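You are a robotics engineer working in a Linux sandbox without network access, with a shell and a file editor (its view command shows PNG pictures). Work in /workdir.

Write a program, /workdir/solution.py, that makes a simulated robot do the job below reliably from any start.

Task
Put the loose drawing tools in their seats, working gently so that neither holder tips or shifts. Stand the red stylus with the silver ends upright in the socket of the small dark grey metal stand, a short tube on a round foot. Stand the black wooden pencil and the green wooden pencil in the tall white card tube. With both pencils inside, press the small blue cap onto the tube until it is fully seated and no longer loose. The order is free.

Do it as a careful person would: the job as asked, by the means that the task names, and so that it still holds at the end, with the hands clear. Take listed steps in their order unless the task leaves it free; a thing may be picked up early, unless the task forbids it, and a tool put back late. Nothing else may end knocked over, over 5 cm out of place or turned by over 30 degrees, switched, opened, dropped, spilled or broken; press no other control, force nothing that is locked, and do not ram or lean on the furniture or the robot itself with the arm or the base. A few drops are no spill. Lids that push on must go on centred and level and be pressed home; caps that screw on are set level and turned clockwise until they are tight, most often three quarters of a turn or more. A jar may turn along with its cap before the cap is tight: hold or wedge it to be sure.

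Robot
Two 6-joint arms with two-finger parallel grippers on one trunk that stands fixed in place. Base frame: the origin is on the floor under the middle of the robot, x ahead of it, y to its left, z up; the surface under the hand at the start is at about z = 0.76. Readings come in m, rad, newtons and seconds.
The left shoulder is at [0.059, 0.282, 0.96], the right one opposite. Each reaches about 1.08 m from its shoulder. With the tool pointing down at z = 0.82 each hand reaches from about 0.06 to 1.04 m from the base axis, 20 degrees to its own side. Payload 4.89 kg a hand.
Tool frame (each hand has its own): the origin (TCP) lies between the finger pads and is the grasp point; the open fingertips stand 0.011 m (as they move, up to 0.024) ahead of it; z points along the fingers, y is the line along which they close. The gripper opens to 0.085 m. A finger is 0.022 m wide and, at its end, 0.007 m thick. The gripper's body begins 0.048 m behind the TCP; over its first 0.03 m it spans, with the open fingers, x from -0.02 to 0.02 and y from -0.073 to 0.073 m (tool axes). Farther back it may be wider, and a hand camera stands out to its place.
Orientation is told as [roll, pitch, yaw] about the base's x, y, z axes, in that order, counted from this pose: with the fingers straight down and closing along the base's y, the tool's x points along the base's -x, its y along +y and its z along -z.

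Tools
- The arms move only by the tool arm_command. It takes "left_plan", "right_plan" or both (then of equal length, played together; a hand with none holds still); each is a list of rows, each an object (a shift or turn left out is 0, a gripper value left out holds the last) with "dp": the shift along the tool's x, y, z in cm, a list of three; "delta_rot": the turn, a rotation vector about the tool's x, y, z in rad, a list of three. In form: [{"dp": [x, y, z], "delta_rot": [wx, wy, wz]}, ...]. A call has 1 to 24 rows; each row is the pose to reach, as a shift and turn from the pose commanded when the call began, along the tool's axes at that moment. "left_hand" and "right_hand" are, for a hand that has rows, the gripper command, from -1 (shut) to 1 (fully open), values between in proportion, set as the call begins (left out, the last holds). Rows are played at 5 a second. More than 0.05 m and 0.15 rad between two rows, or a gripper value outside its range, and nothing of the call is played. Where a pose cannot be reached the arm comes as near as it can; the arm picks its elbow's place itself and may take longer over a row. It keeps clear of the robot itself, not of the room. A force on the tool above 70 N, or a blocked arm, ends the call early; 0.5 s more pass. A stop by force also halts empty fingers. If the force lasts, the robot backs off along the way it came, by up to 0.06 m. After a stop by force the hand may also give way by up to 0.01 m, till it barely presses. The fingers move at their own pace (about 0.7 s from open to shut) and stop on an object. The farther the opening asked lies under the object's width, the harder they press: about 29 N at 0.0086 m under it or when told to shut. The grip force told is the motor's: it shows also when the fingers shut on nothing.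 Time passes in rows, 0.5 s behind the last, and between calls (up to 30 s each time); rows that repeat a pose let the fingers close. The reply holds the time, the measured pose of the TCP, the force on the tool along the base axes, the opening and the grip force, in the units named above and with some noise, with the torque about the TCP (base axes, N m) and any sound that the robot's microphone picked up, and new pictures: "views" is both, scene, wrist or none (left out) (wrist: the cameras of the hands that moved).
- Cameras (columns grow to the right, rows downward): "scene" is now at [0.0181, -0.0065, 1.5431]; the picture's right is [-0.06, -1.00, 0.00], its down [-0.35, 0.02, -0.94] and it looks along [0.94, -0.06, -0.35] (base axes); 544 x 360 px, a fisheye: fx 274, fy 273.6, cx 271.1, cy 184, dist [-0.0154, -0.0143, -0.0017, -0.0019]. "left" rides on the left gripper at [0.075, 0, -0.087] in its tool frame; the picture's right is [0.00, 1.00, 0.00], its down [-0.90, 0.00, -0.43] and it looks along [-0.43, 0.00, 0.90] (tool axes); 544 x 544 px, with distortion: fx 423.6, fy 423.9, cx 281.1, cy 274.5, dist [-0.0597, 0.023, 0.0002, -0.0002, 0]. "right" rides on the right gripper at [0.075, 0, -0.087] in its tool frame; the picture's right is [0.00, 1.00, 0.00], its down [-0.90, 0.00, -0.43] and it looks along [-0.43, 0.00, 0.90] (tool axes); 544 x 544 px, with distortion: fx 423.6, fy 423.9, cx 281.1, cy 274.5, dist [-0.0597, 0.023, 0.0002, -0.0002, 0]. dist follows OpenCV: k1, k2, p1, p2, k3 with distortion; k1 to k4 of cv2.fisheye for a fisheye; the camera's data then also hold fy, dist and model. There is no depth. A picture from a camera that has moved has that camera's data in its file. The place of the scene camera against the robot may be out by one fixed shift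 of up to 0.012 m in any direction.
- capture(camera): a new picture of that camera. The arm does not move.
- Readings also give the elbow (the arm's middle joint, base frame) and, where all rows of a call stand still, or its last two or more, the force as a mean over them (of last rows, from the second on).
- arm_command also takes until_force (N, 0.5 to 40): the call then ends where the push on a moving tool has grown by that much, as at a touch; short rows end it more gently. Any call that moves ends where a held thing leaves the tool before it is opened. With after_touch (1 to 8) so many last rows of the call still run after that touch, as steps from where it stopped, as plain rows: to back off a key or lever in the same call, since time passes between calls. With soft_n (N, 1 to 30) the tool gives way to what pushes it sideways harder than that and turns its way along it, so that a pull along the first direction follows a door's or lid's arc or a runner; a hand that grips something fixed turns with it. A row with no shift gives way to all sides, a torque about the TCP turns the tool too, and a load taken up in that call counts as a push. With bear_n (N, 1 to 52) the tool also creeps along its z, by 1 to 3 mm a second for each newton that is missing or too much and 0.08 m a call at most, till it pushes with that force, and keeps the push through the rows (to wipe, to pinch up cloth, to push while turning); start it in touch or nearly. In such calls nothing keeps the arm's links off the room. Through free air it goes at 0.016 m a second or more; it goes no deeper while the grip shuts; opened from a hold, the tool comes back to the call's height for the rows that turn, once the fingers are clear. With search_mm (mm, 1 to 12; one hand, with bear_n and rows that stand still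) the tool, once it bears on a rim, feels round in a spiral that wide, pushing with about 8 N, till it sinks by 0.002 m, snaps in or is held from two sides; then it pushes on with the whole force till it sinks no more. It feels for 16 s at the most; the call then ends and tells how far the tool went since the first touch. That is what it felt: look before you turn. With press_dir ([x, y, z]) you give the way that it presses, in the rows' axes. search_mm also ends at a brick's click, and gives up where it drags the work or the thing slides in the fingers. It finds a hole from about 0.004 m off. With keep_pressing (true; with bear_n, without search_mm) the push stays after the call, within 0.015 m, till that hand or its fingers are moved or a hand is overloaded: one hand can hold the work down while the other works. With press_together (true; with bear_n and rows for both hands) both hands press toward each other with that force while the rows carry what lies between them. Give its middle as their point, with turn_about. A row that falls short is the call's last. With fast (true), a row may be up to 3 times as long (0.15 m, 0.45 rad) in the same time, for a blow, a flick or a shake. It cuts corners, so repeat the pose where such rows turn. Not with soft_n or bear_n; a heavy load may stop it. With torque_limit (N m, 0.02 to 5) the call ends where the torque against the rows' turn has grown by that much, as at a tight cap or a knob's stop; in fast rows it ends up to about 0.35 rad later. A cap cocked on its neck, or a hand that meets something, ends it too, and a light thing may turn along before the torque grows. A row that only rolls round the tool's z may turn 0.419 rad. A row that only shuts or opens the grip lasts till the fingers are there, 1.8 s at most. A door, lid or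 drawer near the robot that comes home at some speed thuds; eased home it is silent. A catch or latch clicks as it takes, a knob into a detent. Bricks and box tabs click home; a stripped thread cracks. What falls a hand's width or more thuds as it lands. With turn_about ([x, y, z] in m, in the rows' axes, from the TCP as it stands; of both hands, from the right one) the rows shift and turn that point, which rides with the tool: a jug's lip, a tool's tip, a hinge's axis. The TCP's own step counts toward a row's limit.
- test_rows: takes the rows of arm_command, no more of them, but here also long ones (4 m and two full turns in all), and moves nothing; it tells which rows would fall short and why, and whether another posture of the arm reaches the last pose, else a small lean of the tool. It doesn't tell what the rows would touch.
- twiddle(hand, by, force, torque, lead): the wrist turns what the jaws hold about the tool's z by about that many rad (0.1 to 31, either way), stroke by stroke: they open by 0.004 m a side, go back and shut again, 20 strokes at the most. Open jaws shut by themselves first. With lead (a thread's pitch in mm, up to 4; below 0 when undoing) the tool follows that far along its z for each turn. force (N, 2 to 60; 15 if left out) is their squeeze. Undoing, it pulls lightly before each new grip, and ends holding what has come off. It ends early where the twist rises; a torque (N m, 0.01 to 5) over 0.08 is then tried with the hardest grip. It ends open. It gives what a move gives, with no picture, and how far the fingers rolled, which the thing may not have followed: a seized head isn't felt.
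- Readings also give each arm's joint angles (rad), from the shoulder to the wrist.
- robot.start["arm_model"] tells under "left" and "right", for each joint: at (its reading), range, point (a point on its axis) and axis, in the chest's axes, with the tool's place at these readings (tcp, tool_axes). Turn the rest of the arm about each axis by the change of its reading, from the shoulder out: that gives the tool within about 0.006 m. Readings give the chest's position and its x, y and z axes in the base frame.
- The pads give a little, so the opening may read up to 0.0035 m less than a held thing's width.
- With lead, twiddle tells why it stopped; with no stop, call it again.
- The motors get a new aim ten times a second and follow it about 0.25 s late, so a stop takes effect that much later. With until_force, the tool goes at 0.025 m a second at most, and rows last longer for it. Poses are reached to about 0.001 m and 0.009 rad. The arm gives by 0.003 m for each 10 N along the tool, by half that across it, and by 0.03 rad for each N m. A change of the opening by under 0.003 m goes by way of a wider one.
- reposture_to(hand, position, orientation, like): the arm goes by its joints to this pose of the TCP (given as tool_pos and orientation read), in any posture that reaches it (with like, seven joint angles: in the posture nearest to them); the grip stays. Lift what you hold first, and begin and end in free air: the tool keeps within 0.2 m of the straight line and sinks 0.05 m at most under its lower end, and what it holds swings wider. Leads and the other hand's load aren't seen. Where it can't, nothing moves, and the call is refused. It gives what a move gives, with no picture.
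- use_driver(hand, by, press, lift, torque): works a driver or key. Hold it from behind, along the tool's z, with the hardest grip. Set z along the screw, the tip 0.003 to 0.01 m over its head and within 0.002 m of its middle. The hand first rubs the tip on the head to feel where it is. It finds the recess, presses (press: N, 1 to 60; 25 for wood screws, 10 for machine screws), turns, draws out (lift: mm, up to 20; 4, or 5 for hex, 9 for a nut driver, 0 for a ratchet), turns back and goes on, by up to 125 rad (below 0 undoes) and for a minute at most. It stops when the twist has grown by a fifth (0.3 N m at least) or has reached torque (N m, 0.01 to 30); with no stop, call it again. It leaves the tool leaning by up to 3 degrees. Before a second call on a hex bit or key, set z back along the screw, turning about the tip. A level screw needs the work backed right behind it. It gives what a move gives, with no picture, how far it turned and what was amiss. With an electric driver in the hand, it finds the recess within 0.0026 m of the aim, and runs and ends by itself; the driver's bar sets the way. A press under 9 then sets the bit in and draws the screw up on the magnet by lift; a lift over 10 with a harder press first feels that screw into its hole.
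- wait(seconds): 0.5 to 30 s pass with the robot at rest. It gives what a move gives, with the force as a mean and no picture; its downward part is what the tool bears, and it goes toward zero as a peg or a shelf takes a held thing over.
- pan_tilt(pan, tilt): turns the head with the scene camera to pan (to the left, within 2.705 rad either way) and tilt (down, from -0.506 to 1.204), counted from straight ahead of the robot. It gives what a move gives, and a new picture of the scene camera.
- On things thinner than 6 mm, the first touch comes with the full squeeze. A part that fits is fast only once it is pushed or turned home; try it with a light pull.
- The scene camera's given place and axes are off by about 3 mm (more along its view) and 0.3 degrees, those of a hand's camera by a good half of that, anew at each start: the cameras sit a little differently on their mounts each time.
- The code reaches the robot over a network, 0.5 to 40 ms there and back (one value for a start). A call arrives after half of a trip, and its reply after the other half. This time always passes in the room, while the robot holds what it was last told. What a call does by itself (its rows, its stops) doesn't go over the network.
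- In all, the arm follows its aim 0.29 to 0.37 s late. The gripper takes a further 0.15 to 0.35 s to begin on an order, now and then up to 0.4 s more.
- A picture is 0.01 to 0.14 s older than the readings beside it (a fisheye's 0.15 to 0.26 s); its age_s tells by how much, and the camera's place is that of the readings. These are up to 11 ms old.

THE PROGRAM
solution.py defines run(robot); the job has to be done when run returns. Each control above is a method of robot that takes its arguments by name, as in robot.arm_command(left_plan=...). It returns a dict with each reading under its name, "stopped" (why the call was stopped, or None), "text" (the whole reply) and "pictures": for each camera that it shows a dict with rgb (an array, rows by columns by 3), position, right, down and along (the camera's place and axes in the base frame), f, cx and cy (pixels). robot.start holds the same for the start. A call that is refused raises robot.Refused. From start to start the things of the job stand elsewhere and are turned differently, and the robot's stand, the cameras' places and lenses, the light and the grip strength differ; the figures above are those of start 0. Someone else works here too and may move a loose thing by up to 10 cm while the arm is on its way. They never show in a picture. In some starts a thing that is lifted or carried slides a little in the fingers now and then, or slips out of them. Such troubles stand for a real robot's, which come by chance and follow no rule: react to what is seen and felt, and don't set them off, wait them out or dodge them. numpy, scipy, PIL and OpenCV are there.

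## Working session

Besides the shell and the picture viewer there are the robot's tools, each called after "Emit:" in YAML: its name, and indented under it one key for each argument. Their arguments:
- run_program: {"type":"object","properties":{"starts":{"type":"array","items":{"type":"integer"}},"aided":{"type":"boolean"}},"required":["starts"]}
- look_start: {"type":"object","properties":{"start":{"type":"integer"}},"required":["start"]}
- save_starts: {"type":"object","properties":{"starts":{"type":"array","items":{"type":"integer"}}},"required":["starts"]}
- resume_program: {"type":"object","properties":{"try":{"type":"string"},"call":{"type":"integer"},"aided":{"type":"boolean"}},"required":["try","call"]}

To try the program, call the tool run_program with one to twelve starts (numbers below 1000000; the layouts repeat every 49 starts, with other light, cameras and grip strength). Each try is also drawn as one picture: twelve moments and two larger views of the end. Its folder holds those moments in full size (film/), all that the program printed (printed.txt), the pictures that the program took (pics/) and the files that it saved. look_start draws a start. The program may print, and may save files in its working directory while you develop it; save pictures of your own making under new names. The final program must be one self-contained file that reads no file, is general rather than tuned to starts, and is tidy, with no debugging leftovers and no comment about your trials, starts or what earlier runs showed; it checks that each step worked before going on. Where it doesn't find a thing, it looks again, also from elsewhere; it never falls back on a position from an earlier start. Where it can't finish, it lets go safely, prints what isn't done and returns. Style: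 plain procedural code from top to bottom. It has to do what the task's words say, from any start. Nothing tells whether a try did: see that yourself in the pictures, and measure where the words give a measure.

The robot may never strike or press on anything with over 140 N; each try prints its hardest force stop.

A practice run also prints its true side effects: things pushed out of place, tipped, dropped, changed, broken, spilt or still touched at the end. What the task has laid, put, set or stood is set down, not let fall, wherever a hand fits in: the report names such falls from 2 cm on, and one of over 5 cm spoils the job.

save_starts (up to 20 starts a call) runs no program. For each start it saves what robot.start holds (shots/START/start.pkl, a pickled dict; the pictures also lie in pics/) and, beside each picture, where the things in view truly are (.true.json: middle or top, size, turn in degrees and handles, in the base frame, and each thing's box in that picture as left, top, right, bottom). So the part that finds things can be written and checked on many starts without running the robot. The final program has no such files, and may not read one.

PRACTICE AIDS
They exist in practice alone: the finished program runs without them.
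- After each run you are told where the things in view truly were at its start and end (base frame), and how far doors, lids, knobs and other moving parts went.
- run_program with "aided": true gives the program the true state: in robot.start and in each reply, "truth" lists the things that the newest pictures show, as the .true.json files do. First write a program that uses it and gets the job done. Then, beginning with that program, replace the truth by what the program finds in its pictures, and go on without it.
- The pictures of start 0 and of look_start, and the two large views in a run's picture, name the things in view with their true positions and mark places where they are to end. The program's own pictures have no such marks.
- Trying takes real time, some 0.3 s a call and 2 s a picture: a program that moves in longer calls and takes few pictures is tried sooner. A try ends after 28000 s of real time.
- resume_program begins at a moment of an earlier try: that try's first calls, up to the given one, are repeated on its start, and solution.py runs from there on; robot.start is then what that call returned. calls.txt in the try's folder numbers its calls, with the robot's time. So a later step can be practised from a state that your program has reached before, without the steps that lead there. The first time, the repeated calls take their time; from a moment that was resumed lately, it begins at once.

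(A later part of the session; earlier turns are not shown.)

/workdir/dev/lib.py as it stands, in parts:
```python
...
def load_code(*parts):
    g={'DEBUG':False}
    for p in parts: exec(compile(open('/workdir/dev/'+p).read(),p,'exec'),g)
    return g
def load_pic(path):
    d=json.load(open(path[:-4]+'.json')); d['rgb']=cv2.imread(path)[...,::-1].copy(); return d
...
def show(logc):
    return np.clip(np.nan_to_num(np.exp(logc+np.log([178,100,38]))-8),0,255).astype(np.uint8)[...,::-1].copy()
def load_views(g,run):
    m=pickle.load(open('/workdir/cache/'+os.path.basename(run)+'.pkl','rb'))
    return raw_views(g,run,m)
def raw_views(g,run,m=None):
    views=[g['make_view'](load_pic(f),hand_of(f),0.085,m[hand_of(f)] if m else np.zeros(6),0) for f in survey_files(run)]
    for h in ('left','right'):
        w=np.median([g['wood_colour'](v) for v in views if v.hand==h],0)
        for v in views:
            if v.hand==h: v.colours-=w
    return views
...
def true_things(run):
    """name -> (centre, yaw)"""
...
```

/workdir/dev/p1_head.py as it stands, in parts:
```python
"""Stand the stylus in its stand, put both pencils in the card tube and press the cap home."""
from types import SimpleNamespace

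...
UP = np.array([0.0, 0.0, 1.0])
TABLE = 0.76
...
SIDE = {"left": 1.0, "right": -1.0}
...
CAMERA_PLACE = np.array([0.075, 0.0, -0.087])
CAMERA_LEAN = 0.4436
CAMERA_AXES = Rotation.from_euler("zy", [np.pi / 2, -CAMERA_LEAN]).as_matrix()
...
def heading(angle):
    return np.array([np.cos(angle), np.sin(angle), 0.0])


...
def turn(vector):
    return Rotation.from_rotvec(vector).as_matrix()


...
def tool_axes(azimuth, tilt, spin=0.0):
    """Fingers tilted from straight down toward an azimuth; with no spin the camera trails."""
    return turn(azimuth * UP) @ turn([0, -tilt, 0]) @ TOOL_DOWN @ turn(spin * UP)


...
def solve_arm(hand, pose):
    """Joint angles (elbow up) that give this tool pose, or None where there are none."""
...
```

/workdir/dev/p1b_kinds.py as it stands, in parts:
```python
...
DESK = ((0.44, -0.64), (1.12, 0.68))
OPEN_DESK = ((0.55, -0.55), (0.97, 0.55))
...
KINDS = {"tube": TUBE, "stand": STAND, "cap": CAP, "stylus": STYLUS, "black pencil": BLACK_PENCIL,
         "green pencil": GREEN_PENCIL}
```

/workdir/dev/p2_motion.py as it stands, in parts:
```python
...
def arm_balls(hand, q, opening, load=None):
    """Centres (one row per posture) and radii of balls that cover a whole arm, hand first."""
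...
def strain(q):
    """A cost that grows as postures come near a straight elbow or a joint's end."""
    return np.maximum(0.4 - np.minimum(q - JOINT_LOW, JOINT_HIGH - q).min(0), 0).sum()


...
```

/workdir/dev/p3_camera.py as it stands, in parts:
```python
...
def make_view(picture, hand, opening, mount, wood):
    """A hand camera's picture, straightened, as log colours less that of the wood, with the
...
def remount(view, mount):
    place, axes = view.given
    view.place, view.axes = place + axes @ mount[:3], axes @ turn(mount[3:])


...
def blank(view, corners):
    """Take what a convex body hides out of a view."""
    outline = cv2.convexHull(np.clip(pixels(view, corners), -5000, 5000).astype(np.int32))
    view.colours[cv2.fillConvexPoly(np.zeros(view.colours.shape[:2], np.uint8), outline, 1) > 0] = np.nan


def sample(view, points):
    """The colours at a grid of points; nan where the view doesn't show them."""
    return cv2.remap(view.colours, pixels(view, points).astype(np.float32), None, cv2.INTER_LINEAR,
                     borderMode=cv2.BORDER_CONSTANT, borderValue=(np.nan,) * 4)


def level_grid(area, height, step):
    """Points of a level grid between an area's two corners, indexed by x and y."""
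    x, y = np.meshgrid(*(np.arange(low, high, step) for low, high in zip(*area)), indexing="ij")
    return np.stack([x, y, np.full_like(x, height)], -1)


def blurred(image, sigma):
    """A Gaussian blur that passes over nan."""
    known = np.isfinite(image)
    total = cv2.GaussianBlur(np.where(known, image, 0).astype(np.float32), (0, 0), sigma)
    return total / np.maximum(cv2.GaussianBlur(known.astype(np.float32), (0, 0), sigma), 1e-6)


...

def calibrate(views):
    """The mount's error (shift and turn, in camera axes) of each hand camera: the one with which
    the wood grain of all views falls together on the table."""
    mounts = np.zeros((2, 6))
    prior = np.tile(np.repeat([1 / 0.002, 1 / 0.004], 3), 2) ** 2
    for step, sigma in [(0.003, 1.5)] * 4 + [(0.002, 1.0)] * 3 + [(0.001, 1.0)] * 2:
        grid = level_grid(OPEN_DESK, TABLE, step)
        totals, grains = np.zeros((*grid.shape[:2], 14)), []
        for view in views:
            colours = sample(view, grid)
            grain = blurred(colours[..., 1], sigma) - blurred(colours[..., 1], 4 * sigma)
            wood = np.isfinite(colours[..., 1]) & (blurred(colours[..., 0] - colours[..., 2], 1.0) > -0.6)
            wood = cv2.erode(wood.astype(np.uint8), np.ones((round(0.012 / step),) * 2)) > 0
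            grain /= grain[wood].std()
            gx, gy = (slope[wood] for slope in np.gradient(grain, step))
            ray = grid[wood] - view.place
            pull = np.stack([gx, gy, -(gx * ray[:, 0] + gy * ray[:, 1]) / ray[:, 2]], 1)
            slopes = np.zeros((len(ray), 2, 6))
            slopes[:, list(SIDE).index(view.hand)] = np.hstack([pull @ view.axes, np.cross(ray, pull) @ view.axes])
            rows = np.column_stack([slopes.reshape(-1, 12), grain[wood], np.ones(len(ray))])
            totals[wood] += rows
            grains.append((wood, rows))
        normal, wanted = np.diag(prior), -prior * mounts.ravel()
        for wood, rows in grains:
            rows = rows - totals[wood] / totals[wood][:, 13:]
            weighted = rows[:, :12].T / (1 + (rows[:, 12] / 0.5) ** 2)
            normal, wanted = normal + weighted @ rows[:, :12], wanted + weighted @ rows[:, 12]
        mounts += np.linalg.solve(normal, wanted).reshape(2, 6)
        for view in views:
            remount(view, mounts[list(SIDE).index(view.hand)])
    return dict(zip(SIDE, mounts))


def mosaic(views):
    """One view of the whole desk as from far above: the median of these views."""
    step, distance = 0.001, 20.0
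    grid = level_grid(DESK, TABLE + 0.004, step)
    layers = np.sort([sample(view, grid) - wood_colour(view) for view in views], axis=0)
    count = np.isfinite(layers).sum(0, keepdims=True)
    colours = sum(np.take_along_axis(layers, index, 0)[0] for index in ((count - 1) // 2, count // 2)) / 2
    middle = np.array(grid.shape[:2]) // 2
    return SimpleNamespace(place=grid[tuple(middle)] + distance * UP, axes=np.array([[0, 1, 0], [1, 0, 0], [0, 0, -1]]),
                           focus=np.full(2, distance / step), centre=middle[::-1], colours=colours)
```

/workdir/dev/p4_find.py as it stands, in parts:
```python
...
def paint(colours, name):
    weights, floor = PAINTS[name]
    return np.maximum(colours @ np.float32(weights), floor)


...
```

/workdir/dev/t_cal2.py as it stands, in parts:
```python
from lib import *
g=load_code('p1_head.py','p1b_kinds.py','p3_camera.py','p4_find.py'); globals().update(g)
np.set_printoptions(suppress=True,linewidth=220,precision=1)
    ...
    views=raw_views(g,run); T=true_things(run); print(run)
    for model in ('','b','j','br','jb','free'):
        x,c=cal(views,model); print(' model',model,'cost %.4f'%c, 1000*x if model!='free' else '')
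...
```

```bash
cd /workdir/dev && sed -i "s/for model in ('','b','j','br','jb','free')/for model in ('b','j','jb')/" t_cal2.py && (python3 t_cal2.py ../runs/010_start{12,2,0} > /tmp/a.txt & python3 t_cal2.py ../runs/010_start{4,5,9} > /tmp/b.txt; wait; cat /tmp/a.txt /tmp/b.txt)
```

```text
../runs/010_start12
 model b cost 0.0835 [ 0.5  0.7  1.7 -0.2 -3.6 -0.6  1.4 -0.4  1.3  2.  -1.   1.4 -0.3 -1.3  3.6 -0.9  1.4 -0.1]
    cap 6:[1.  0.5] 9:[0.8 0. ] 10:[1.2 0.3] 11:[0.9 0.3]    stand 2:[0.9 0.6] 8:[1.  0.6] 11:[2.3 0.9]
 model j cost 0.0848 [ 0.5  1.2  1.8  0.6 -3.4 -0.2  2.8  3.4 -0.2 -1.8 -0.6  1.9 -0.7  1.7  0.1 -1.2  3.5  2.8 -1.7  0.5  0.8  0.2]
    cap 6:[1.3 1. ] 9:[ 1.1 -0.2] 10:[1.3 0.6] 11:[1.1 0.5]    stand 2:[0.7 2.7] 8:[0.8 1.8] 11:[2.1 2.2]
 model jb cost 0.0807 [ 0.6  1.   1.8  0.1 -3.9 -0.4  2.9  0.4  0.4 -1.4 -0.   0.5 -1.6  1.4  1.8 -0.6  1.5 -0.  -0.9  3.4  2.1 -0.5 -0.9  1.6 -0.1  0.2  0.9 -0.4]
    cap 6:[1.6 1.1] 9:[1.5 0.3] 10:[1.9 0.7] 11:[1.5 0.8]    stand 2:[0.9 1.8] 8:[1.1 1.8] 11:[2.2 2. ]
../runs/010_start2
 model b cost 0.0935 [ 0.3  1.1  1.2 -4.9  0.8 -3.9 -1.   0.1  0.1 -0.5  1.7  2.5 -3.   1.6  1.5  1.4  0.6  0.2]
    cap 6:[0.3 1. ] 9:[ 0.  -0.3] 10:[-0.2 -0.5] 11:[-0.2  0.7]    stand 1:[ 0.2 -0.3] 2:[0.4 0.1] 3:[0.9 0.5] 4:[0.1 0.8] 5:[0.3 0.8]
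 model j cost 0.0910 [ 0.2  1.2  1.3 -4.6  1.3 -3.5 -2.   0.7 -0.1 -1.1 -0.8 -0.7  2.1  2.6 -2.8  1.9  1.6 -2.   0.5 -1.7  1.3 -0.4]
    cap 6:[-0.5 -1. ] 9:[-0.8 -2.2] 10:[-1.1 -2.9] 11:[-1.1 -1.4]    stand 1:[ 0.5 -2.7] 2:[ 0.4 -1.9] 3:[ 0.8 -1.6] 4:[ 0.2 -1.7] 5:[ 0.3 -1.7]
 model jb cost 0.0900 [ 0.3  1.1  1.2 -4.6  1.2 -3.6 -0.4  0.5  0.2 -1.3 -0.7 -0.2  0.1 -0.2 -0.8  1.9  2.6 -3.   2.4  1.9 -0.2  0.8 -1.   1.1 -0.6  1.4  0.5  0.5]
    cap 6:[0.4 0.8] 9:[ 0.  -0.7] 10:[-0.4 -1.3] 11:[-0.2  0.2]    stand 1:[ 0.4 -1.1] 2:[ 0.4 -0.4] 3:[ 0.8 -0.1] 4:[ 0.3 -0.3] 5:[ 0.2 -0.3]
../runs/010_start0
 model b cost 0.0871 [-0.3 -0.6  0.1 -3.3 -2.1  0.8 -1.3  1.   1.8  2.   0.1  0.9  3.   2.5 -0.3 -0.2 -1.3  1.2]
    cap 6:[-1.3  1.7] 9:[-1.4 -0.1] 10:[-1.4 -0.6] 11:[-1.9 -0.4]    stand 2:[-0.9  0.4] 8:[-0.7  0.3]
 model j cost 0.0917 [-0.2 -0.5 -0.2 -3.1 -2.5  0.8 -0.5  1.2  0.4 -1.  -0.1  1.8  0.4  0.6  3.3  2.8 -0.6 -1.6  0.1 -1.7  1.5 -0.2]
    cap 6:[-0.8  1.6] 9:[-0.6  0.3] 10:[-0.8 -0.7] 11:[-1.3 -0.4]    stand 2:[-0.4 -1. ] 8:[-0.1 -0.3]
 model jb cost 0.0848 [-0.5 -0.7  0.1 -3.2 -1.9  0.9  0.9  0.9 -1.   0.7 -0.2 -1.7  0.5  1.7  2.2  0.1  1.   3.   2.  -0.8  0.   1.4  0.1 -0.9  0.  -0.3 -1.6  2.6]
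    cap 6:[-1.3  1.5] 9:[-1.3 -0.2] 10:[-1.4 -0.7] 11:[-1.9 -0.7]    stand 2:[-0.8  0.5] 8:[-0.7  0.1]
../runs/010_start4
 model b cost 0.0865 [-1.7 -0.6 -0.3  2.1 -0.  -0.4  1.2 -0.2  0.8  0.9 -0.3 -1.  -0.8  0.6  0.1 -0.8  1.   0.9]
    cap 6:[-0.4  1.2] 9:[-0.6 -1.2] 10:[ 0.  -0.7] 11:[-0.9  0.3]    stand 1:[ 0.2 -0.5] 2:[0.5 0.3] 3:[0.1 0. ] 4:[0.2 0.1] 5:[0.4 0.6]
 model j cost 0.0856 [-1.8 -0.7 -0.3  2.2  0.3 -0.5  2.5  2.2 -1.5  0.8 -0.4  1.1  0.  -1.1 -0.3 -0.1 -0.5  2.5 -0.8 -0.9  0.8  0.6]
    cap 6:[0.2 1.4] 9:[ 0.1 -0.2] 10:[ 0.6 -0.4] 11:[-0.2  0.8]    stand 1:[-0.4  1.4] 2:[-0.3  2.3] 3:[-0.6  2.2] 4:[-0.5  1.9] 5:[-0.3  2.4]
 model jb cost 0.0843 [-1.7 -0.7 -0.3  2.   0.1 -0.5  2.2  1.2 -0.9  0.5 -0.2  0.3 -1.   0.2  1.1 -0.2 -1.  -0.8  0.1 -0.5  1.8  1.6 -1.1 -0.   0.2 -0.4  0.1  1.5]
    cap 6:[-0.  1.] 9:[ 0.  -0.7] 10:[ 0.5 -0.8] 11:[-0.5  0.4]    stand 1:[-0.4  0.3] 2:[-0.2  1. ] 3:[-0.5  1. ] 4:[-0.2  0.7] 5:[-0.3  1.4]
../runs/010_start5
 model b cost 0.0774 [ 1.1  0.8  1.5 -1.  -1.4  0.5  1.   1.4  0.6  1.1  2.3  4.3 -1.  -0.8  3.   0.2 -1.  -0.8]
    cap 6:[1.5 1. ] 9:[ 1.3 -0. ] 10:[ 1.  -0.7] 11:[0.9 0.6]    stand 2:[1.2 0.6] 8:[1.4 0.4] 9:[1.3 0. ] 10:[1.5 0.1]
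 model j cost 0.0757 [ 1.6  1.2  1.4 -0.7 -2.4  0.3  1.7 -1.2  2.6 -2.8  0.7  0.9  2.5  4.3 -0.9 -0.5  2.7  0.8  3.1 -2.8  1.8 -0.4]
    cap 6:[1.3 2.3] 9:[1.2 1.5] 10:[0.7 0.2] 11:[0.9 1.8]    stand 2:[0.6 1.3] 8:[0.7 1.8] 9:[0.5 1.8] 10:[0.7 1.1]
 model jb cost 0.0717 [ 1.4  1.   1.6 -0.8 -2.2 -0.   0.6  0.8  0.2 -1.6  0.3  1.1  1.4  0.2  0.9  2.4  4.4 -0.9 -0.6  3.   1.4  0.8 -0.8  1.2  0.1  1.  -1.2 -0.4]
    cap 6:[1.8 1.8] 9:[1.6 0.5] 10:[ 1.3 -0.2] 11:[1.4 1.2]    stand 2:[1.3 1.3] 8:[1.4 1.3] 9:[1.2 1. ] 10:[1.4 1.1]
../runs/010_start9
 model b cost 0.0924 [ 1.3 -0.3  0.8  1.  -1.4 -2.4  0.6 -0.   1.1  1.8  0.8 -2.7  2.4  0.6  2.8 -1.3 -0.6 -0.6]
    cap 6:[ 0.2 -0.2] 9:[-0.2 -1.3] 10:[-0.6 -2.3] 11:[-0.7 -0.7]    stand 3:[ 0.  -0.3] 8:[-0.4 -0.5] 9:[-0.2 -0.9] 10:[-0.1 -1. ] 11:[-0.2 -0.6]
 model j cost 0.0897 [ 1.5  0.2  0.8  1.4 -1.7 -2.   1.2 -1.1  3.6 -2.7  0.2  1.6  0.4 -2.7  2.1  1.1  3.4  1.2 -0.5  1.9 -0.4  0. ]
    cap 6:[0.4 1.5] 9:[ 0.1 -0.3] 10:[-0.4 -0.5] 11:[-0.3  0.8]    stand 3:[0.2 0.3] 8:[-0.1  1. ] 9:[ 0.  -0.1] 10:[0.1 0.9] 11:[0.  0.7]
 model jb cost 0.0888 [ 1.5  0.2  0.9  1.3 -1.7 -2.   1.3 -1.6  2.8 -1.9  0.3 -0.4 -1.1  1.1  1.7  0.7 -2.7  2.5  0.9  3.2  1.2 -2.   1.3  0.4  0.3 -0.5 -1.5 -1.3]
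    cap 6:[0.1 0. ] 9:[-0.2 -1.6] 10:[-0.7 -2.2] 11:[-0.7 -0.6]    stand 3:[-0.2 -0.8] 8:[-0.6 -0.6] 9:[-0.4 -1.4] 10:[-0.3 -0.8] 11:[-0.4 -0.6]
```

```bash
cd /workdir && cat dev/exp5run.py; python3 - <<'EOF'
import cv2,numpy as np
ims=[]
for f in ['runs/003_start8/pics/019_right.png','runs/006_start8/pics/032_right.png','runs/006_start8/pics/064_right.png']:
    im=cv2.imread(f)[205:345,205:345]
    ims.append(cv2.resize(np.clip(im*1.6,0,255).astype(np.uint8),None,fx=4,fy=4,interpolation=cv2.INTER_CUBIC))
cv2.imwrite('viz/intube.png',np.hstack(ims))
EOF
```

```text
def ease(robot,hand,t,**kw):
    P=straight(cmd(hand),t,0.02); a=([cmd(hand)]+P)[-2]
    tail=[(t[0]+(a[0]-t[0])*k,t[1]) for k in (0.5,0.2,0.08,0.02,0)]
    return play(robot,hand,P[:-1]+tail,hold=0,**kw)
def run(robot):
    S['r']=robot.start
    H='right'
    S['left']=(np.array([0.65,0.3,1.1]),tool_axes(0,0)); S['right']=(np.array([0.45,-0.7,1.2]),tool_axes(0,0))
    tube=np.array([0.671,-0.401,0.96]); cap=np.array([0.62,-0.2,0.77])
    R=tool_axes(0,d(20))
    goto(robot,H,(cap+[0,0,0.35],R),grip=0.046)
    g=cap+[-0.002,0,-0.004]-R@[0.011,0,finger_reach(0.034)]
    ease(robot,H,(g+[0,0,0.03],R)); ease(robot,H,(g,R)); shot(robot,H)
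    grip(robot,H,0); shot(robot,H)
    pm,Rm=pose(H); c=Rm.T@(cap-[0,0,0.01]-pm); c[1]=0
    ease(robot,H,(g+[0,0,0.25],R)); shot(robot,H)
    tube=tube+[0,0.001,0]
    def at(fw,z,t):
        RR=turn([0,-t,0])@Rm
        return tube+[-fw,0,z]-RR@c,RR
    ease(robot,H,at(-0.003,0.02,d(15))); shot(robot,H)
    goto(robot,'left',view(tube+[0,0,0.01],0.22,d(-60),d(86)))
    ease(robot,H,at(-0.003,0.0015,d(15))); shot(robot,'left')
    line(robot,H,at(0.001,0.0013,d(15)),step=0.001); shot(robot,'left')
    for t in (10,5,0):
        line(robot,H,at(0.0012,-0.0028+0.016*np.sin(d(t)),d(t)),step=0.0005); shot(robot,'left')
    line(robot,H,at(0,-0.0042,0),step=0.0005); shot(robot,'left')
    grip(robot,H,0.046); shot(robot,'left')
    ease(robot,H,shifted(cmd(H),[0,0,0.02]))
    grip(robot,H,0.022)
    p=tube+[0,0,0.008]-R@[0.011,0,finger_reach(0.022)]
    ease(robot,H,(p,R))
    r=line(robot,H,(p-[0,0,0.016],R),step=0.0008,until_force=13); print(r['text'][-300:]); shot(robot,'left')
    S['r']=robot.wait(seconds=0.5); err(H,cmd(H))
    ease(robot,H,(p+[0,0,0.03],R)); shot(robot,'left')
    goto(robot,'left',(np.array([0.6,0.1,1.1]),tool_axes(0,0)))
    goto(robot,'right',(np.array([0.5,-0.4,1.15]),tool_axes(0,0)))
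    H='left'
    u=heading(d(-20)); tip=np.array([0.625,-0.032,0.7645])+0.061*u
    R=tool_axes(d(-20),d(45),np.pi)
    g=tip-0.066*u; g[2]=0.7608; g=g-R@[-0.011,0,0.024]
    goto(robot,H,(g+[0,0,0.08],R),grip=0.028); shot(robot,H)
    ease(robot,H,(g+[0,0,0.01],R)); line(robot,H,(g,R),step=0.002,until_force=4); grip(robot,H,0); shot(robot,H)
    pm,Rm=pose(H); tt=Rm.T@(tip-pm); tt[1]=0
    ease(robot,H,(g+[0,0,0.15],R)); shot(robot,H)
    R=tool_axes(d(-25),d(45)); stand=np.array([0.692,0.112,0.81])
    p=stand-R@tt
    goto(robot,H,(p+[0,0,0.06],R)); ease(robot,H,(p+[0,0,0.012],R)); shot(robot,H)
    goto(robot,'right',view(stand+[0,0,0.02],0.25,d(65),d(50))); shot(robot,'right')
    line(robot,H,(p-[0,0,0.035],R),step=0.003,until_force=4); shot(robot,'right')
    line(robot,H,(p-[0,0,0.046],R),step=0.001,until_force=4); shot(robot,'right')
    grip(robot,H,0.03); shot(robot,'right')
    ease(robot,H,shifted(cmd(H),-0.06*R[:,2])); shot(robot,'right'); shot(robot,H)
```

View /workdir/viz/intube.png

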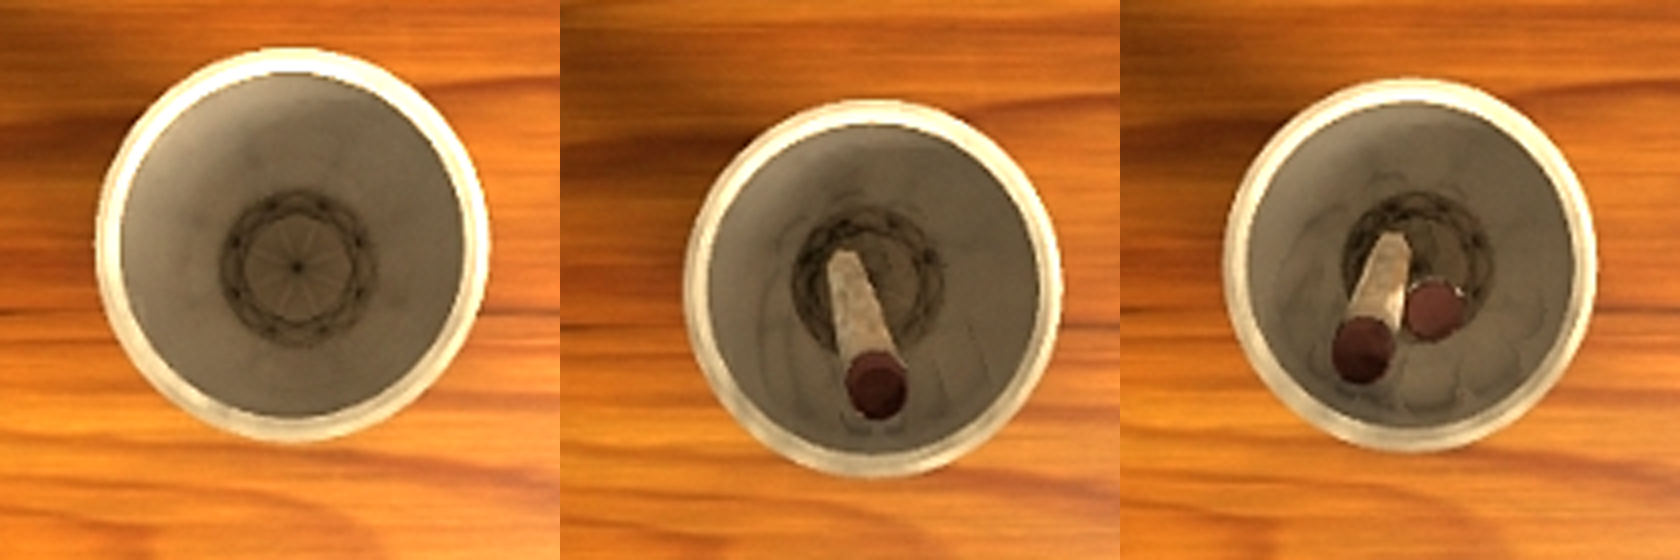

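```bash
cd /workdir/dev && python3 - <<'EOF'
s=open('p3_camera.py').read()
s=s.replace('''    place, axes = view.given
    view.place, view.axes = place + axes @ mount[:3], axes @ turn(mount[3:])
''','''    """Correct a camera's pose: by a shift and a turn in its own axes and a shift of its whole arm."""
    place, axes = view.given
    view.place, view.axes = place + axes @ mount[:3] + mount[6:], axes @ turn(mount[3:6])
''')
a=s.index('def calibrate'); b=s.index('def mosaic')
s=s[:a]+'''def calibrate(views):
    """The correction (see remount) for each hand's camera with which the wood grain of all these
    views falls together on the table."""
    mounts, slot = np.zeros((2, 9)), {"left": slice(0, 9), "right": slice(9, 18)}
    prior = 100 / np.tile(np.repeat([0.002, 0.004, 0.002], 3), 2) ** 2
    for step, sigma in [(0.003, 1.5)] * 4 + [(0.002, 1.0)] * 3 + [(0.001, 1.0)] * 2:
        grid = level_grid(OPEN_DESK, TABLE, step)
        grains = [grain_of(view, grid, step, sigma) for view in views]
        normal, wanted = np.diag(prior), -prior * mounts.ravel()
        for one, two in combinations(grains, 2):
            both = one.wood & two.wood
            misfit, slopes = one.grain[both] - two.grain[both], np.zeros((both.sum(), 18))
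            slopes[:, slot[one.hand]] += one.slopes[both]
            slopes[:, slot[two.hand]] -= two.slopes[both]
            weighted = slopes.T / (1 + (misfit / 0.7) ** 2)
            normal, wanted = normal + weighted @ slopes, wanted + weighted @ misfit
        mounts += np.linalg.solve(normal, wanted).reshape(2, 9)
        for view in views:
            remount(view, mounts.ravel()[slot[view.hand]])
    return dict(zip(SIDE, mounts))


def grain_of(view, grid, step, sigma):
    """Where a view shows wood on a grid, the grain there, and how a correction would move it."""
    colours = sample(view, grid)
    grain = blurred(colours[..., 1], sigma) - blurred(colours[..., 1], 4 * sigma)
    wood = np.isfinite(colours[..., 1]) & (blurred(colours[..., 0] - colours[..., 2], 1.0) > -0.6)
    wood = cv2.erode(wood.astype(np.uint8), np.ones((round(0.012 / step),) * 2)) > 0
    grain /= grain[wood].std()
    (gx, gy), ray = np.gradient(grain, step), np.float32(grid - view.place)
    pull = np.stack([gx, gy, -(gx * ray[..., 0] + gy * ray[..., 1]) / ray[..., 2]], -1)
    axes = np.float32(view.axes)
    return SimpleNamespace(hand=view.hand, wood=wood, grain=grain,
                           slopes=np.concatenate([pull @ axes, np.cross(ray, pull) @ axes, pull], -1))


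'''+s[b:]
open('p3_camera.py','w').write(s)
s=open('p1_head.py').read()
s=s.replace('from types import','from itertools import combinations, product\nfrom types import')
open('p1_head.py','w').write(s)
s=open('lib.py').read().replace('np.zeros(6)','np.zeros(9)')
open('lib.py','w').write(s)
EOF
cat > t_cache.py <<'EOF'
from lib import *
g=load_code('p1_head.py','p1b_kinds.py','p3_camera.py'); globals().update(g)
np.set_printoptions(suppress=True,linewidth=200)
for run in sys.argv[1:]:
    t=time.time(); m=calibrate(raw_views(g,run))
    print(run,np.round(1000*m['left'],1),np.round(1000*m['right'],1),round(time.time()-t),flush=True)
    pickle.dump(m,open('/workdir/cache/'+os.path.basename(run)+'.pkl','wb'))
EOF
cat > t_cover.py <<'EOF'
from lib import *
g=load_code('p1_head.py','p1b_kinds.py','p3_camera.py'); globals().update(g)
base=load_pic('../runs/010_start0/pics/004_left.png')
def camera_pose(target, distance, azimuth, lean, spin):
    facing = tool_axes(azimuth, lean, spin); axes = facing @ turn([0, CAMERA_LEAN, 0])
    return np.asarray(target) - distance * facing[:, 2] - axes @ CAMERA_PLACE, axes
SURVEY=eval(sys.argv[1])
grid=level_grid(DESK,TABLE,0.003); cnt=0; tube=[]
for hand,s in SIDE.items():
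    for (x,y),dist,az,lean,spin in SURVEY:
        p,R=camera_pose((x,s*y,TABLE),dist,*np.radians([s*az,lean,s*spin])); A=R@CAMERA_AXES.T
        if s>0: print(np.round(p,2),solve_arm(hand,(p,R)))
        pic=dict(base,position=p+R@CAMERA_PLACE,right=A[:,0],down=A[:,1],along=A[:,2])
        v=make_view(pic,hand,0.085,np.zeros(9),0)
        cnt=cnt+np.isfinite(sample(v,grid)[...,0])
        obl=np.linalg.norm((grid-v.place)[...,:2],axis=-1)>0.06
        tube.append(obl*np.mean([np.isfinite(sample(v,grid+h*UP)[...,0]) for h in np.linspace(0.01,0.19,8)],0))
tube=np.sort(tube,0)[-3:].mean(0)
a=cv2.applyColorMap(np.clip(cnt*50,0,255).astype(np.uint8),cv2.COLORMAP_JET); b=cv2.applyColorMap((tube*255).astype(np.uint8),cv2.COLORMAP_JET)
cv2.imwrite('../viz/cover.png',cv2.resize(np.hstack([a[::-1,::-1],b[::-1,::-1]]),None,fx=2,fy=2,interpolation=0))
EOF
python3 t_cache.py ../runs/010_start{0,1,2,3,4,5} & python3 t_cache.py ../runs/010_start{6,7,9,10,11,12}; wait
python3 t_cover.py "[((0.7,0.45),0.5,0,5,0),((0.98,0.45),0.52,0,28,0),((1.0,0.15),0.52,-20,30,0),((0.7,0.02),0.48,-10,3,0),((0.85,0.12),0.46,0,15,80),((0.68,0.36),0.46,0,5,-90),((0.7,0.2),0.42,0,15,-150)]"
```

```text
../runs/010_start0 [-0.3 -0.6  0.1 -3.3 -2.1  0.8 -1.3  0.9  1.8] [ 2.   0.1  0.9  3.   2.5 -0.3 -0.2 -1.3  1.2] 16
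../runs/010_start6 [-0.2  1.7 -1.5  1.4  1.3 -0.9  0.7  1.4  0.5] [ 0.5  0.2  0.5 -0.   1.3  2.7 -1.   0.   0.5] 16
../runs/010_start7 [ 1.  -0.9  1.  -1.4 -0.   5.3 -0.8 -0.3  2.2] [-0.3  0.2  1.5 -1.3  2.2  4.8  1.   1.2  1.5] 15
../runs/010_start1 [ 0.3 -0.1 -1.6 -0.7 -0.   2.2  1.3  0.5  0.7] [-0.8  1.1  0.6  1.7  4.5  0.7 -0.7 -1.1  1. ] 16
../runs/010_start9 [ 1.3 -0.3  0.9  1.  -1.4 -2.4  0.6 -0.   1.1] [ 1.8  0.8 -2.7  2.4  0.6  2.8 -1.3 -0.7 -0.5] 16
../runs/010_start2 [ 0.3  1.1  1.2 -4.9  0.8 -3.9 -1.   0.1  0.1] [-0.5  1.8  2.5 -2.9  1.6  1.5  1.4  0.5  0.2] 16
../runs/010_start3 [ 0.2  0.6 -0.3  3.8 -0.9  1.7  1.6 -0.6  1.1] [ 0.7  0.6  0.   1.3  2.9  2.  -1.4 -0.2 -0.3] 16
../runs/010_start10 [-0.1  0.4  0.8 -0.8  1.  -2.9  0.3  0.9  0.3] [ 2.1  1.9  0.  -2.9 -1.3 -0.7  0.6 -1.1  0.6] 17
../runs/010_start11 [ 2.5  1.8  1.7  0.6  0.5 -0.3 -0.3  0.1  1.7] [-0.5 -0.1  1.  -1.  -1.4  1.6 -2.6 -1.5  0.5] 17
../runs/010_start4 [-1.7 -0.6 -0.3  2.1 -0.  -0.4  1.2 -0.1  0.8] [ 0.9 -0.3 -1.  -0.8  0.6  0.1 -0.8  1.   0.9] 18
../runs/010_start12 [ 0.5  0.7  1.7 -0.2 -3.6 -0.6  1.3 -0.4  1.3] [ 2.  -1.   1.4 -0.3 -1.3  3.6 -0.9  1.4 -0.1] 16
../runs/010_start5 [ 1.1  0.8  1.5 -1.  -1.4  0.5  1.   1.4  0.6] [ 1.1  2.3  4.3 -1.  -0.8  3.   0.2 -1.  -0.7] 16
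[0.7  0.45 1.15] [-0.22843119  0.58543054  0.73530389  0.97292025  1.64987354 -0.21453174]
[0.81 0.45 1.14] [-0.22130429  0.61667238  0.78441751  1.44508381  1.56090168 -0.22108661]
[0.83 0.21 1.13] [ 0.08973215  0.74494347  0.59254203  1.41482003  1.55030215 -0.25854082]
[0.71 0.02 1.13] None
[0.76 0.09 1.1 ] [ 0.40629981  0.76088351  0.68525103  1.42546158  2.04002745 -0.92686267]
[0.65 0.39 1.11] [-0.36451681  0.16605011  1.51899212  1.59696119  1.12734704  1.16671979]
[0.59 0.22 1.05] [ 0.04781514 -0.03437504  2.15915323  2.78472666  1.38368869  2.69958804]
```

View /workdir/viz/cover.png

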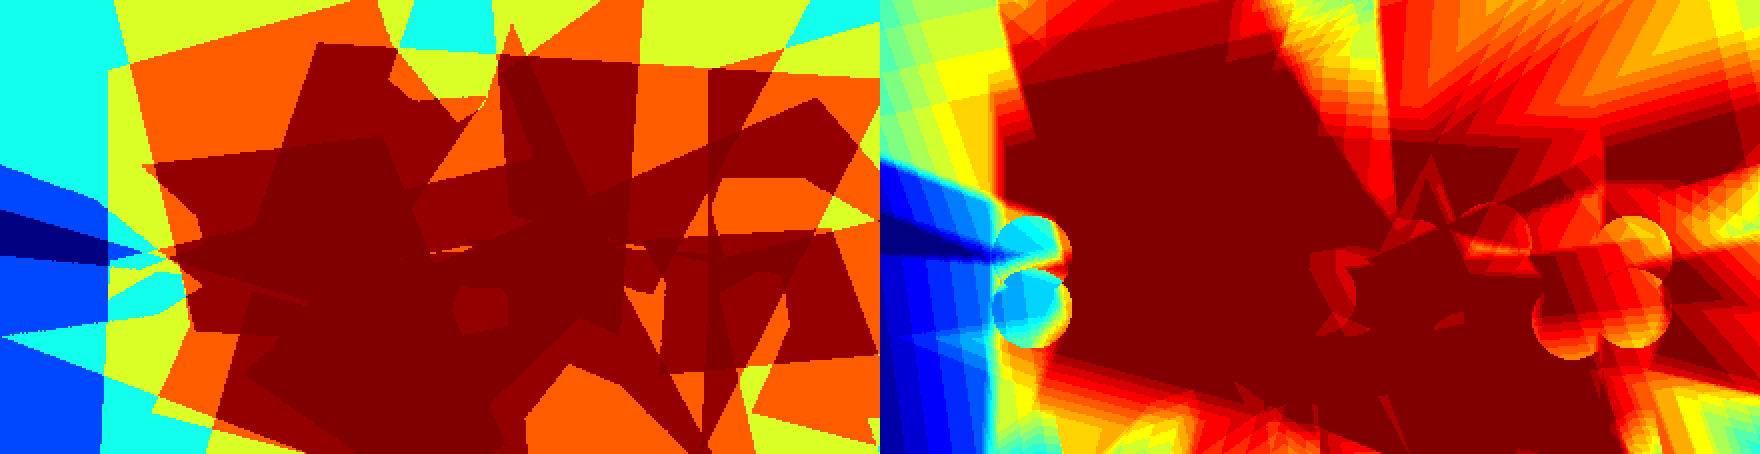

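```bash
cd /workdir/dev && cat > t_cover.py <<'EOF'
from lib import *
g=load_code('p1_head.py','p1b_kinds.py','p3_camera.py','p2_motion.py'); globals().update(g)
base=load_pic('../runs/010_start0/pics/004_left.png'); base.update(cx=272,cy=272,f=432,fy=432)
V=make_view(base,'left',0.085,np.zeros(9),0)
def cover(row,step):
    grid=level_grid(((0.47,-0.62),(1.1,0.6201)),TABLE,step)
    x,y,dist,az,lean,spin=row
    p,R=camera_pose((x,y,TABLE),dist,*np.radians([az,lean,spin])); q=solve_arm('left',(p,R))
    if q is None or strain(q[None])>0.12: return None
    if (arm_balls('left',q,0.085)[0][0,:,2]-arm_balls('left',q,0.085)[1])[:50].min()<1.03: return None
    V.place,V.axes=p+R@CAMERA_PLACE,R@CAMERA_AXES
    c=np.isfinite(sample(V,grid)[...,0])*np.clip((0.75-np.linalg.norm(grid-V.place,axis=-1))/0.15,0,1)
    obl=np.linalg.norm((grid-V.place)[...,:2],axis=-1)>0.06
    t=obl*np.mean([np.isfinite(sample(V,grid+h*UP)[...,0]) for h in np.linspace(0.01,0.19,5)],0)
    return c,t
def total(C):
    cnt=sum(c+c[:,::-1] for c,t in C); tube=np.sort([t for c,t in C]+[t[:,::-1] for c,t in C],0)[-3:].mean(0)
    return cnt,tube
def cost(C):
    cnt,tube=total(C); return (np.maximum(3-cnt,0)**3).mean()+30*((1-tube[1:-3,5:-5])**3).mean()
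S=[(0.7,0.45,0.5,0,10,0),(0.98,0.45,0.5,0,28,0),(1.0,0.15,0.5,-20,30,0),(0.66,0.05,0.45,-20,10,0),(0.75,0.12,0.45,0,10,80),(0.68,0.36,0.46,0,5,-90),(0.7,0.2,0.42,0,15,-150)]
S0=list(S); rng=np.random.default_rng(0)
if len(sys.argv)>1: S=eval(sys.argv[1])
C=[cover(r,0.02) for r in S]; print([c is None for c in C]); best=cost(C)
for it in range(0 if len(sys.argv)>1 else 5000):
    i=rng.integers(len(S)); r=np.array(S[i])+rng.integers(-1,2,6)*[0.02,0.02,0.02,10,5,10]*(rng.random(6)<0.5)
    if abs(r[5]-S0[i][5])>20 or r[2]>0.52 or r[4]<0 or abs(r[3])>40: continue
    c=cover(r,0.02)
    if c is None: continue
    k=cost(C[:i]+[c]+C[i+1:])
    if k<best: best=k; C[i]=c; S[i]=tuple(float(round(x,2)) for x in r)
print(best,S)
for r in S: print(np.round(solve_arm('left',camera_pose((r[0],r[1],TABLE),r[2],*np.radians(r[3:]))),2))
cnt,tube=total([cover(r,0.004) for r in S])
a=cv2.applyColorMap(np.clip(cnt*50,0,255).astype(np.uint8),cv2.COLORMAP_JET); b=cv2.applyColorMap((tube*255).astype(np.uint8),cv2.COLORMAP_JET)
cv2.imwrite('../viz/cover.png',cv2.resize(np.hstack([a[::-1,::-1],b[::-1,::-1]]),None,fx=3,fy=3,interpolation=0))
EOF
python3 t_cover.py
```

```text
[False, False, False, False, False, False, False]
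0.05346199591256108 [(0.76, 0.43, 0.52, 10.0, 10.0, 0.0), (0.98, 0.43, 0.52, 20.0, 28.0, -10.0), (0.96, 0.31, 0.52, -20.0, 25.0, 20.0), (0.74, 0.15, 0.51, 0.0, 15.0, 0.0), (0.81, 0.14, 0.51, 40.0, 40.0, 60.0), (0.6, 0.3, 0.52, 10.0, 0.0, -80.0), (0.62, 0.32, 0.52, -30.0, 0.0, -140.0)]
[-0.21  0.6   0.67  1.    1.58 -0.03]
[-0.14  0.62  0.79  1.47  1.51  0.37]
[-0.04  0.64  0.75  1.46  1.7  -0.71]
[0.2  0.51 0.86 1.19 1.53 0.2 ]
[0.65 0.86 0.53 1.08 2.08 0.52]
[-0.28  0.08  1.45  1.4   1.15  1.27]
[-0.31  0.01  1.56  1.58  1.13  1.61]
```

View /workdir/viz/cover.png

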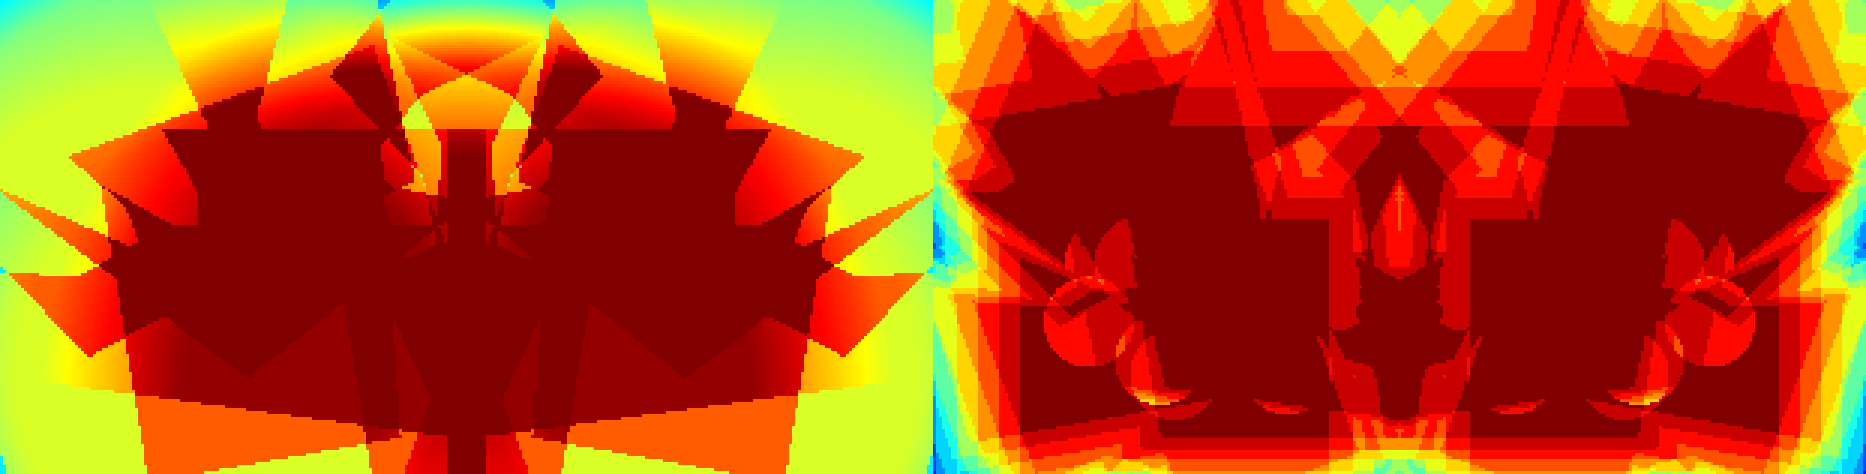

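```bash
cd /workdir/dev && cat > t_bare.py <<'EOF'
from lib import *
g=load_code('p1_head.py','p1b_kinds.py','p3_camera.py','p4_find.py'); globals().update(g)
np.set_printoptions(suppress=True,linewidth=200,precision=2)
ims=[]
for run in sys.argv[1:]:
    views=load_views(g,run); T=true_things(run)
    for n in ('tube','stand'):
        k=KINDS[n]
        for v in views:
            for r,top in k.outline:
                blank(v,np.array([[*T[n][0][:2],TABLE+z]+(r+0.002)*heading(a) for a in np.arange(12)*np.pi/6 for z in (0,top)]))
    M=mosaic(views); c=blurred(M.colours,2.5)
    c[~np.isfinite(M.colours)]=np.nan
    print(np.nanmedian(c[:15].reshape(-1,3),0), np.nanpercentile(paint(c[130:400,200:1100],'grey'),[50,90,97]), np.nanpercentile(c[130:400,200:1100,0],[1,3,10]))
    bare=(paint(c,'grey')<0.45)&(c[...,0]>-0.45)
    edge=np.argmax(bare.mean(1)>0.8); print('edge',DESK[0][0]+edge/1000)
    im=show(M.colours); im[~bare]=im[~bare]//2+np.uint8([120,0,0])
    ims.append(cv2.resize(im[::-1,::-1],None,fx=0.7,fy=0.7,interpolation=cv2.INTER_AREA))
cv2.imwrite('/workdir/viz/mosaic.png',np.vstack([np.hstack(ims[i:i+2]) for i in range(0,len(ims),2)]))
EOF
python3 t_bare.py ../runs/010_start{0,1,2,3,5,7}
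```

```text
[-0.37 -0.21  0.23] [0.02 0.21 0.35] [-0.58 -0.41 -0.12]
edge 0.5740000000000001
[-0.46 -0.29  0.2 ] [0.02 0.18 0.26] [-0.44 -0.19 -0.09]
edge 0.526
[-0.31 -0.13  0.33] [0.02 0.22 0.46] [-0.61 -0.48 -0.11]
edge 0.575
[-0.53 -0.36  0.14] [0.03 0.22 0.55] [-0.66 -0.34 -0.11]
edge 0.478
[-0.35 -0.18  0.28] [0.01 0.2  0.37] [-0.61 -0.46 -0.1 ]
edge 0.577
[-0.49 -0.34  0.12] [0.02 0.18 0.27] [-0.58 -0.21 -0.1 ]
edge 0.525
```

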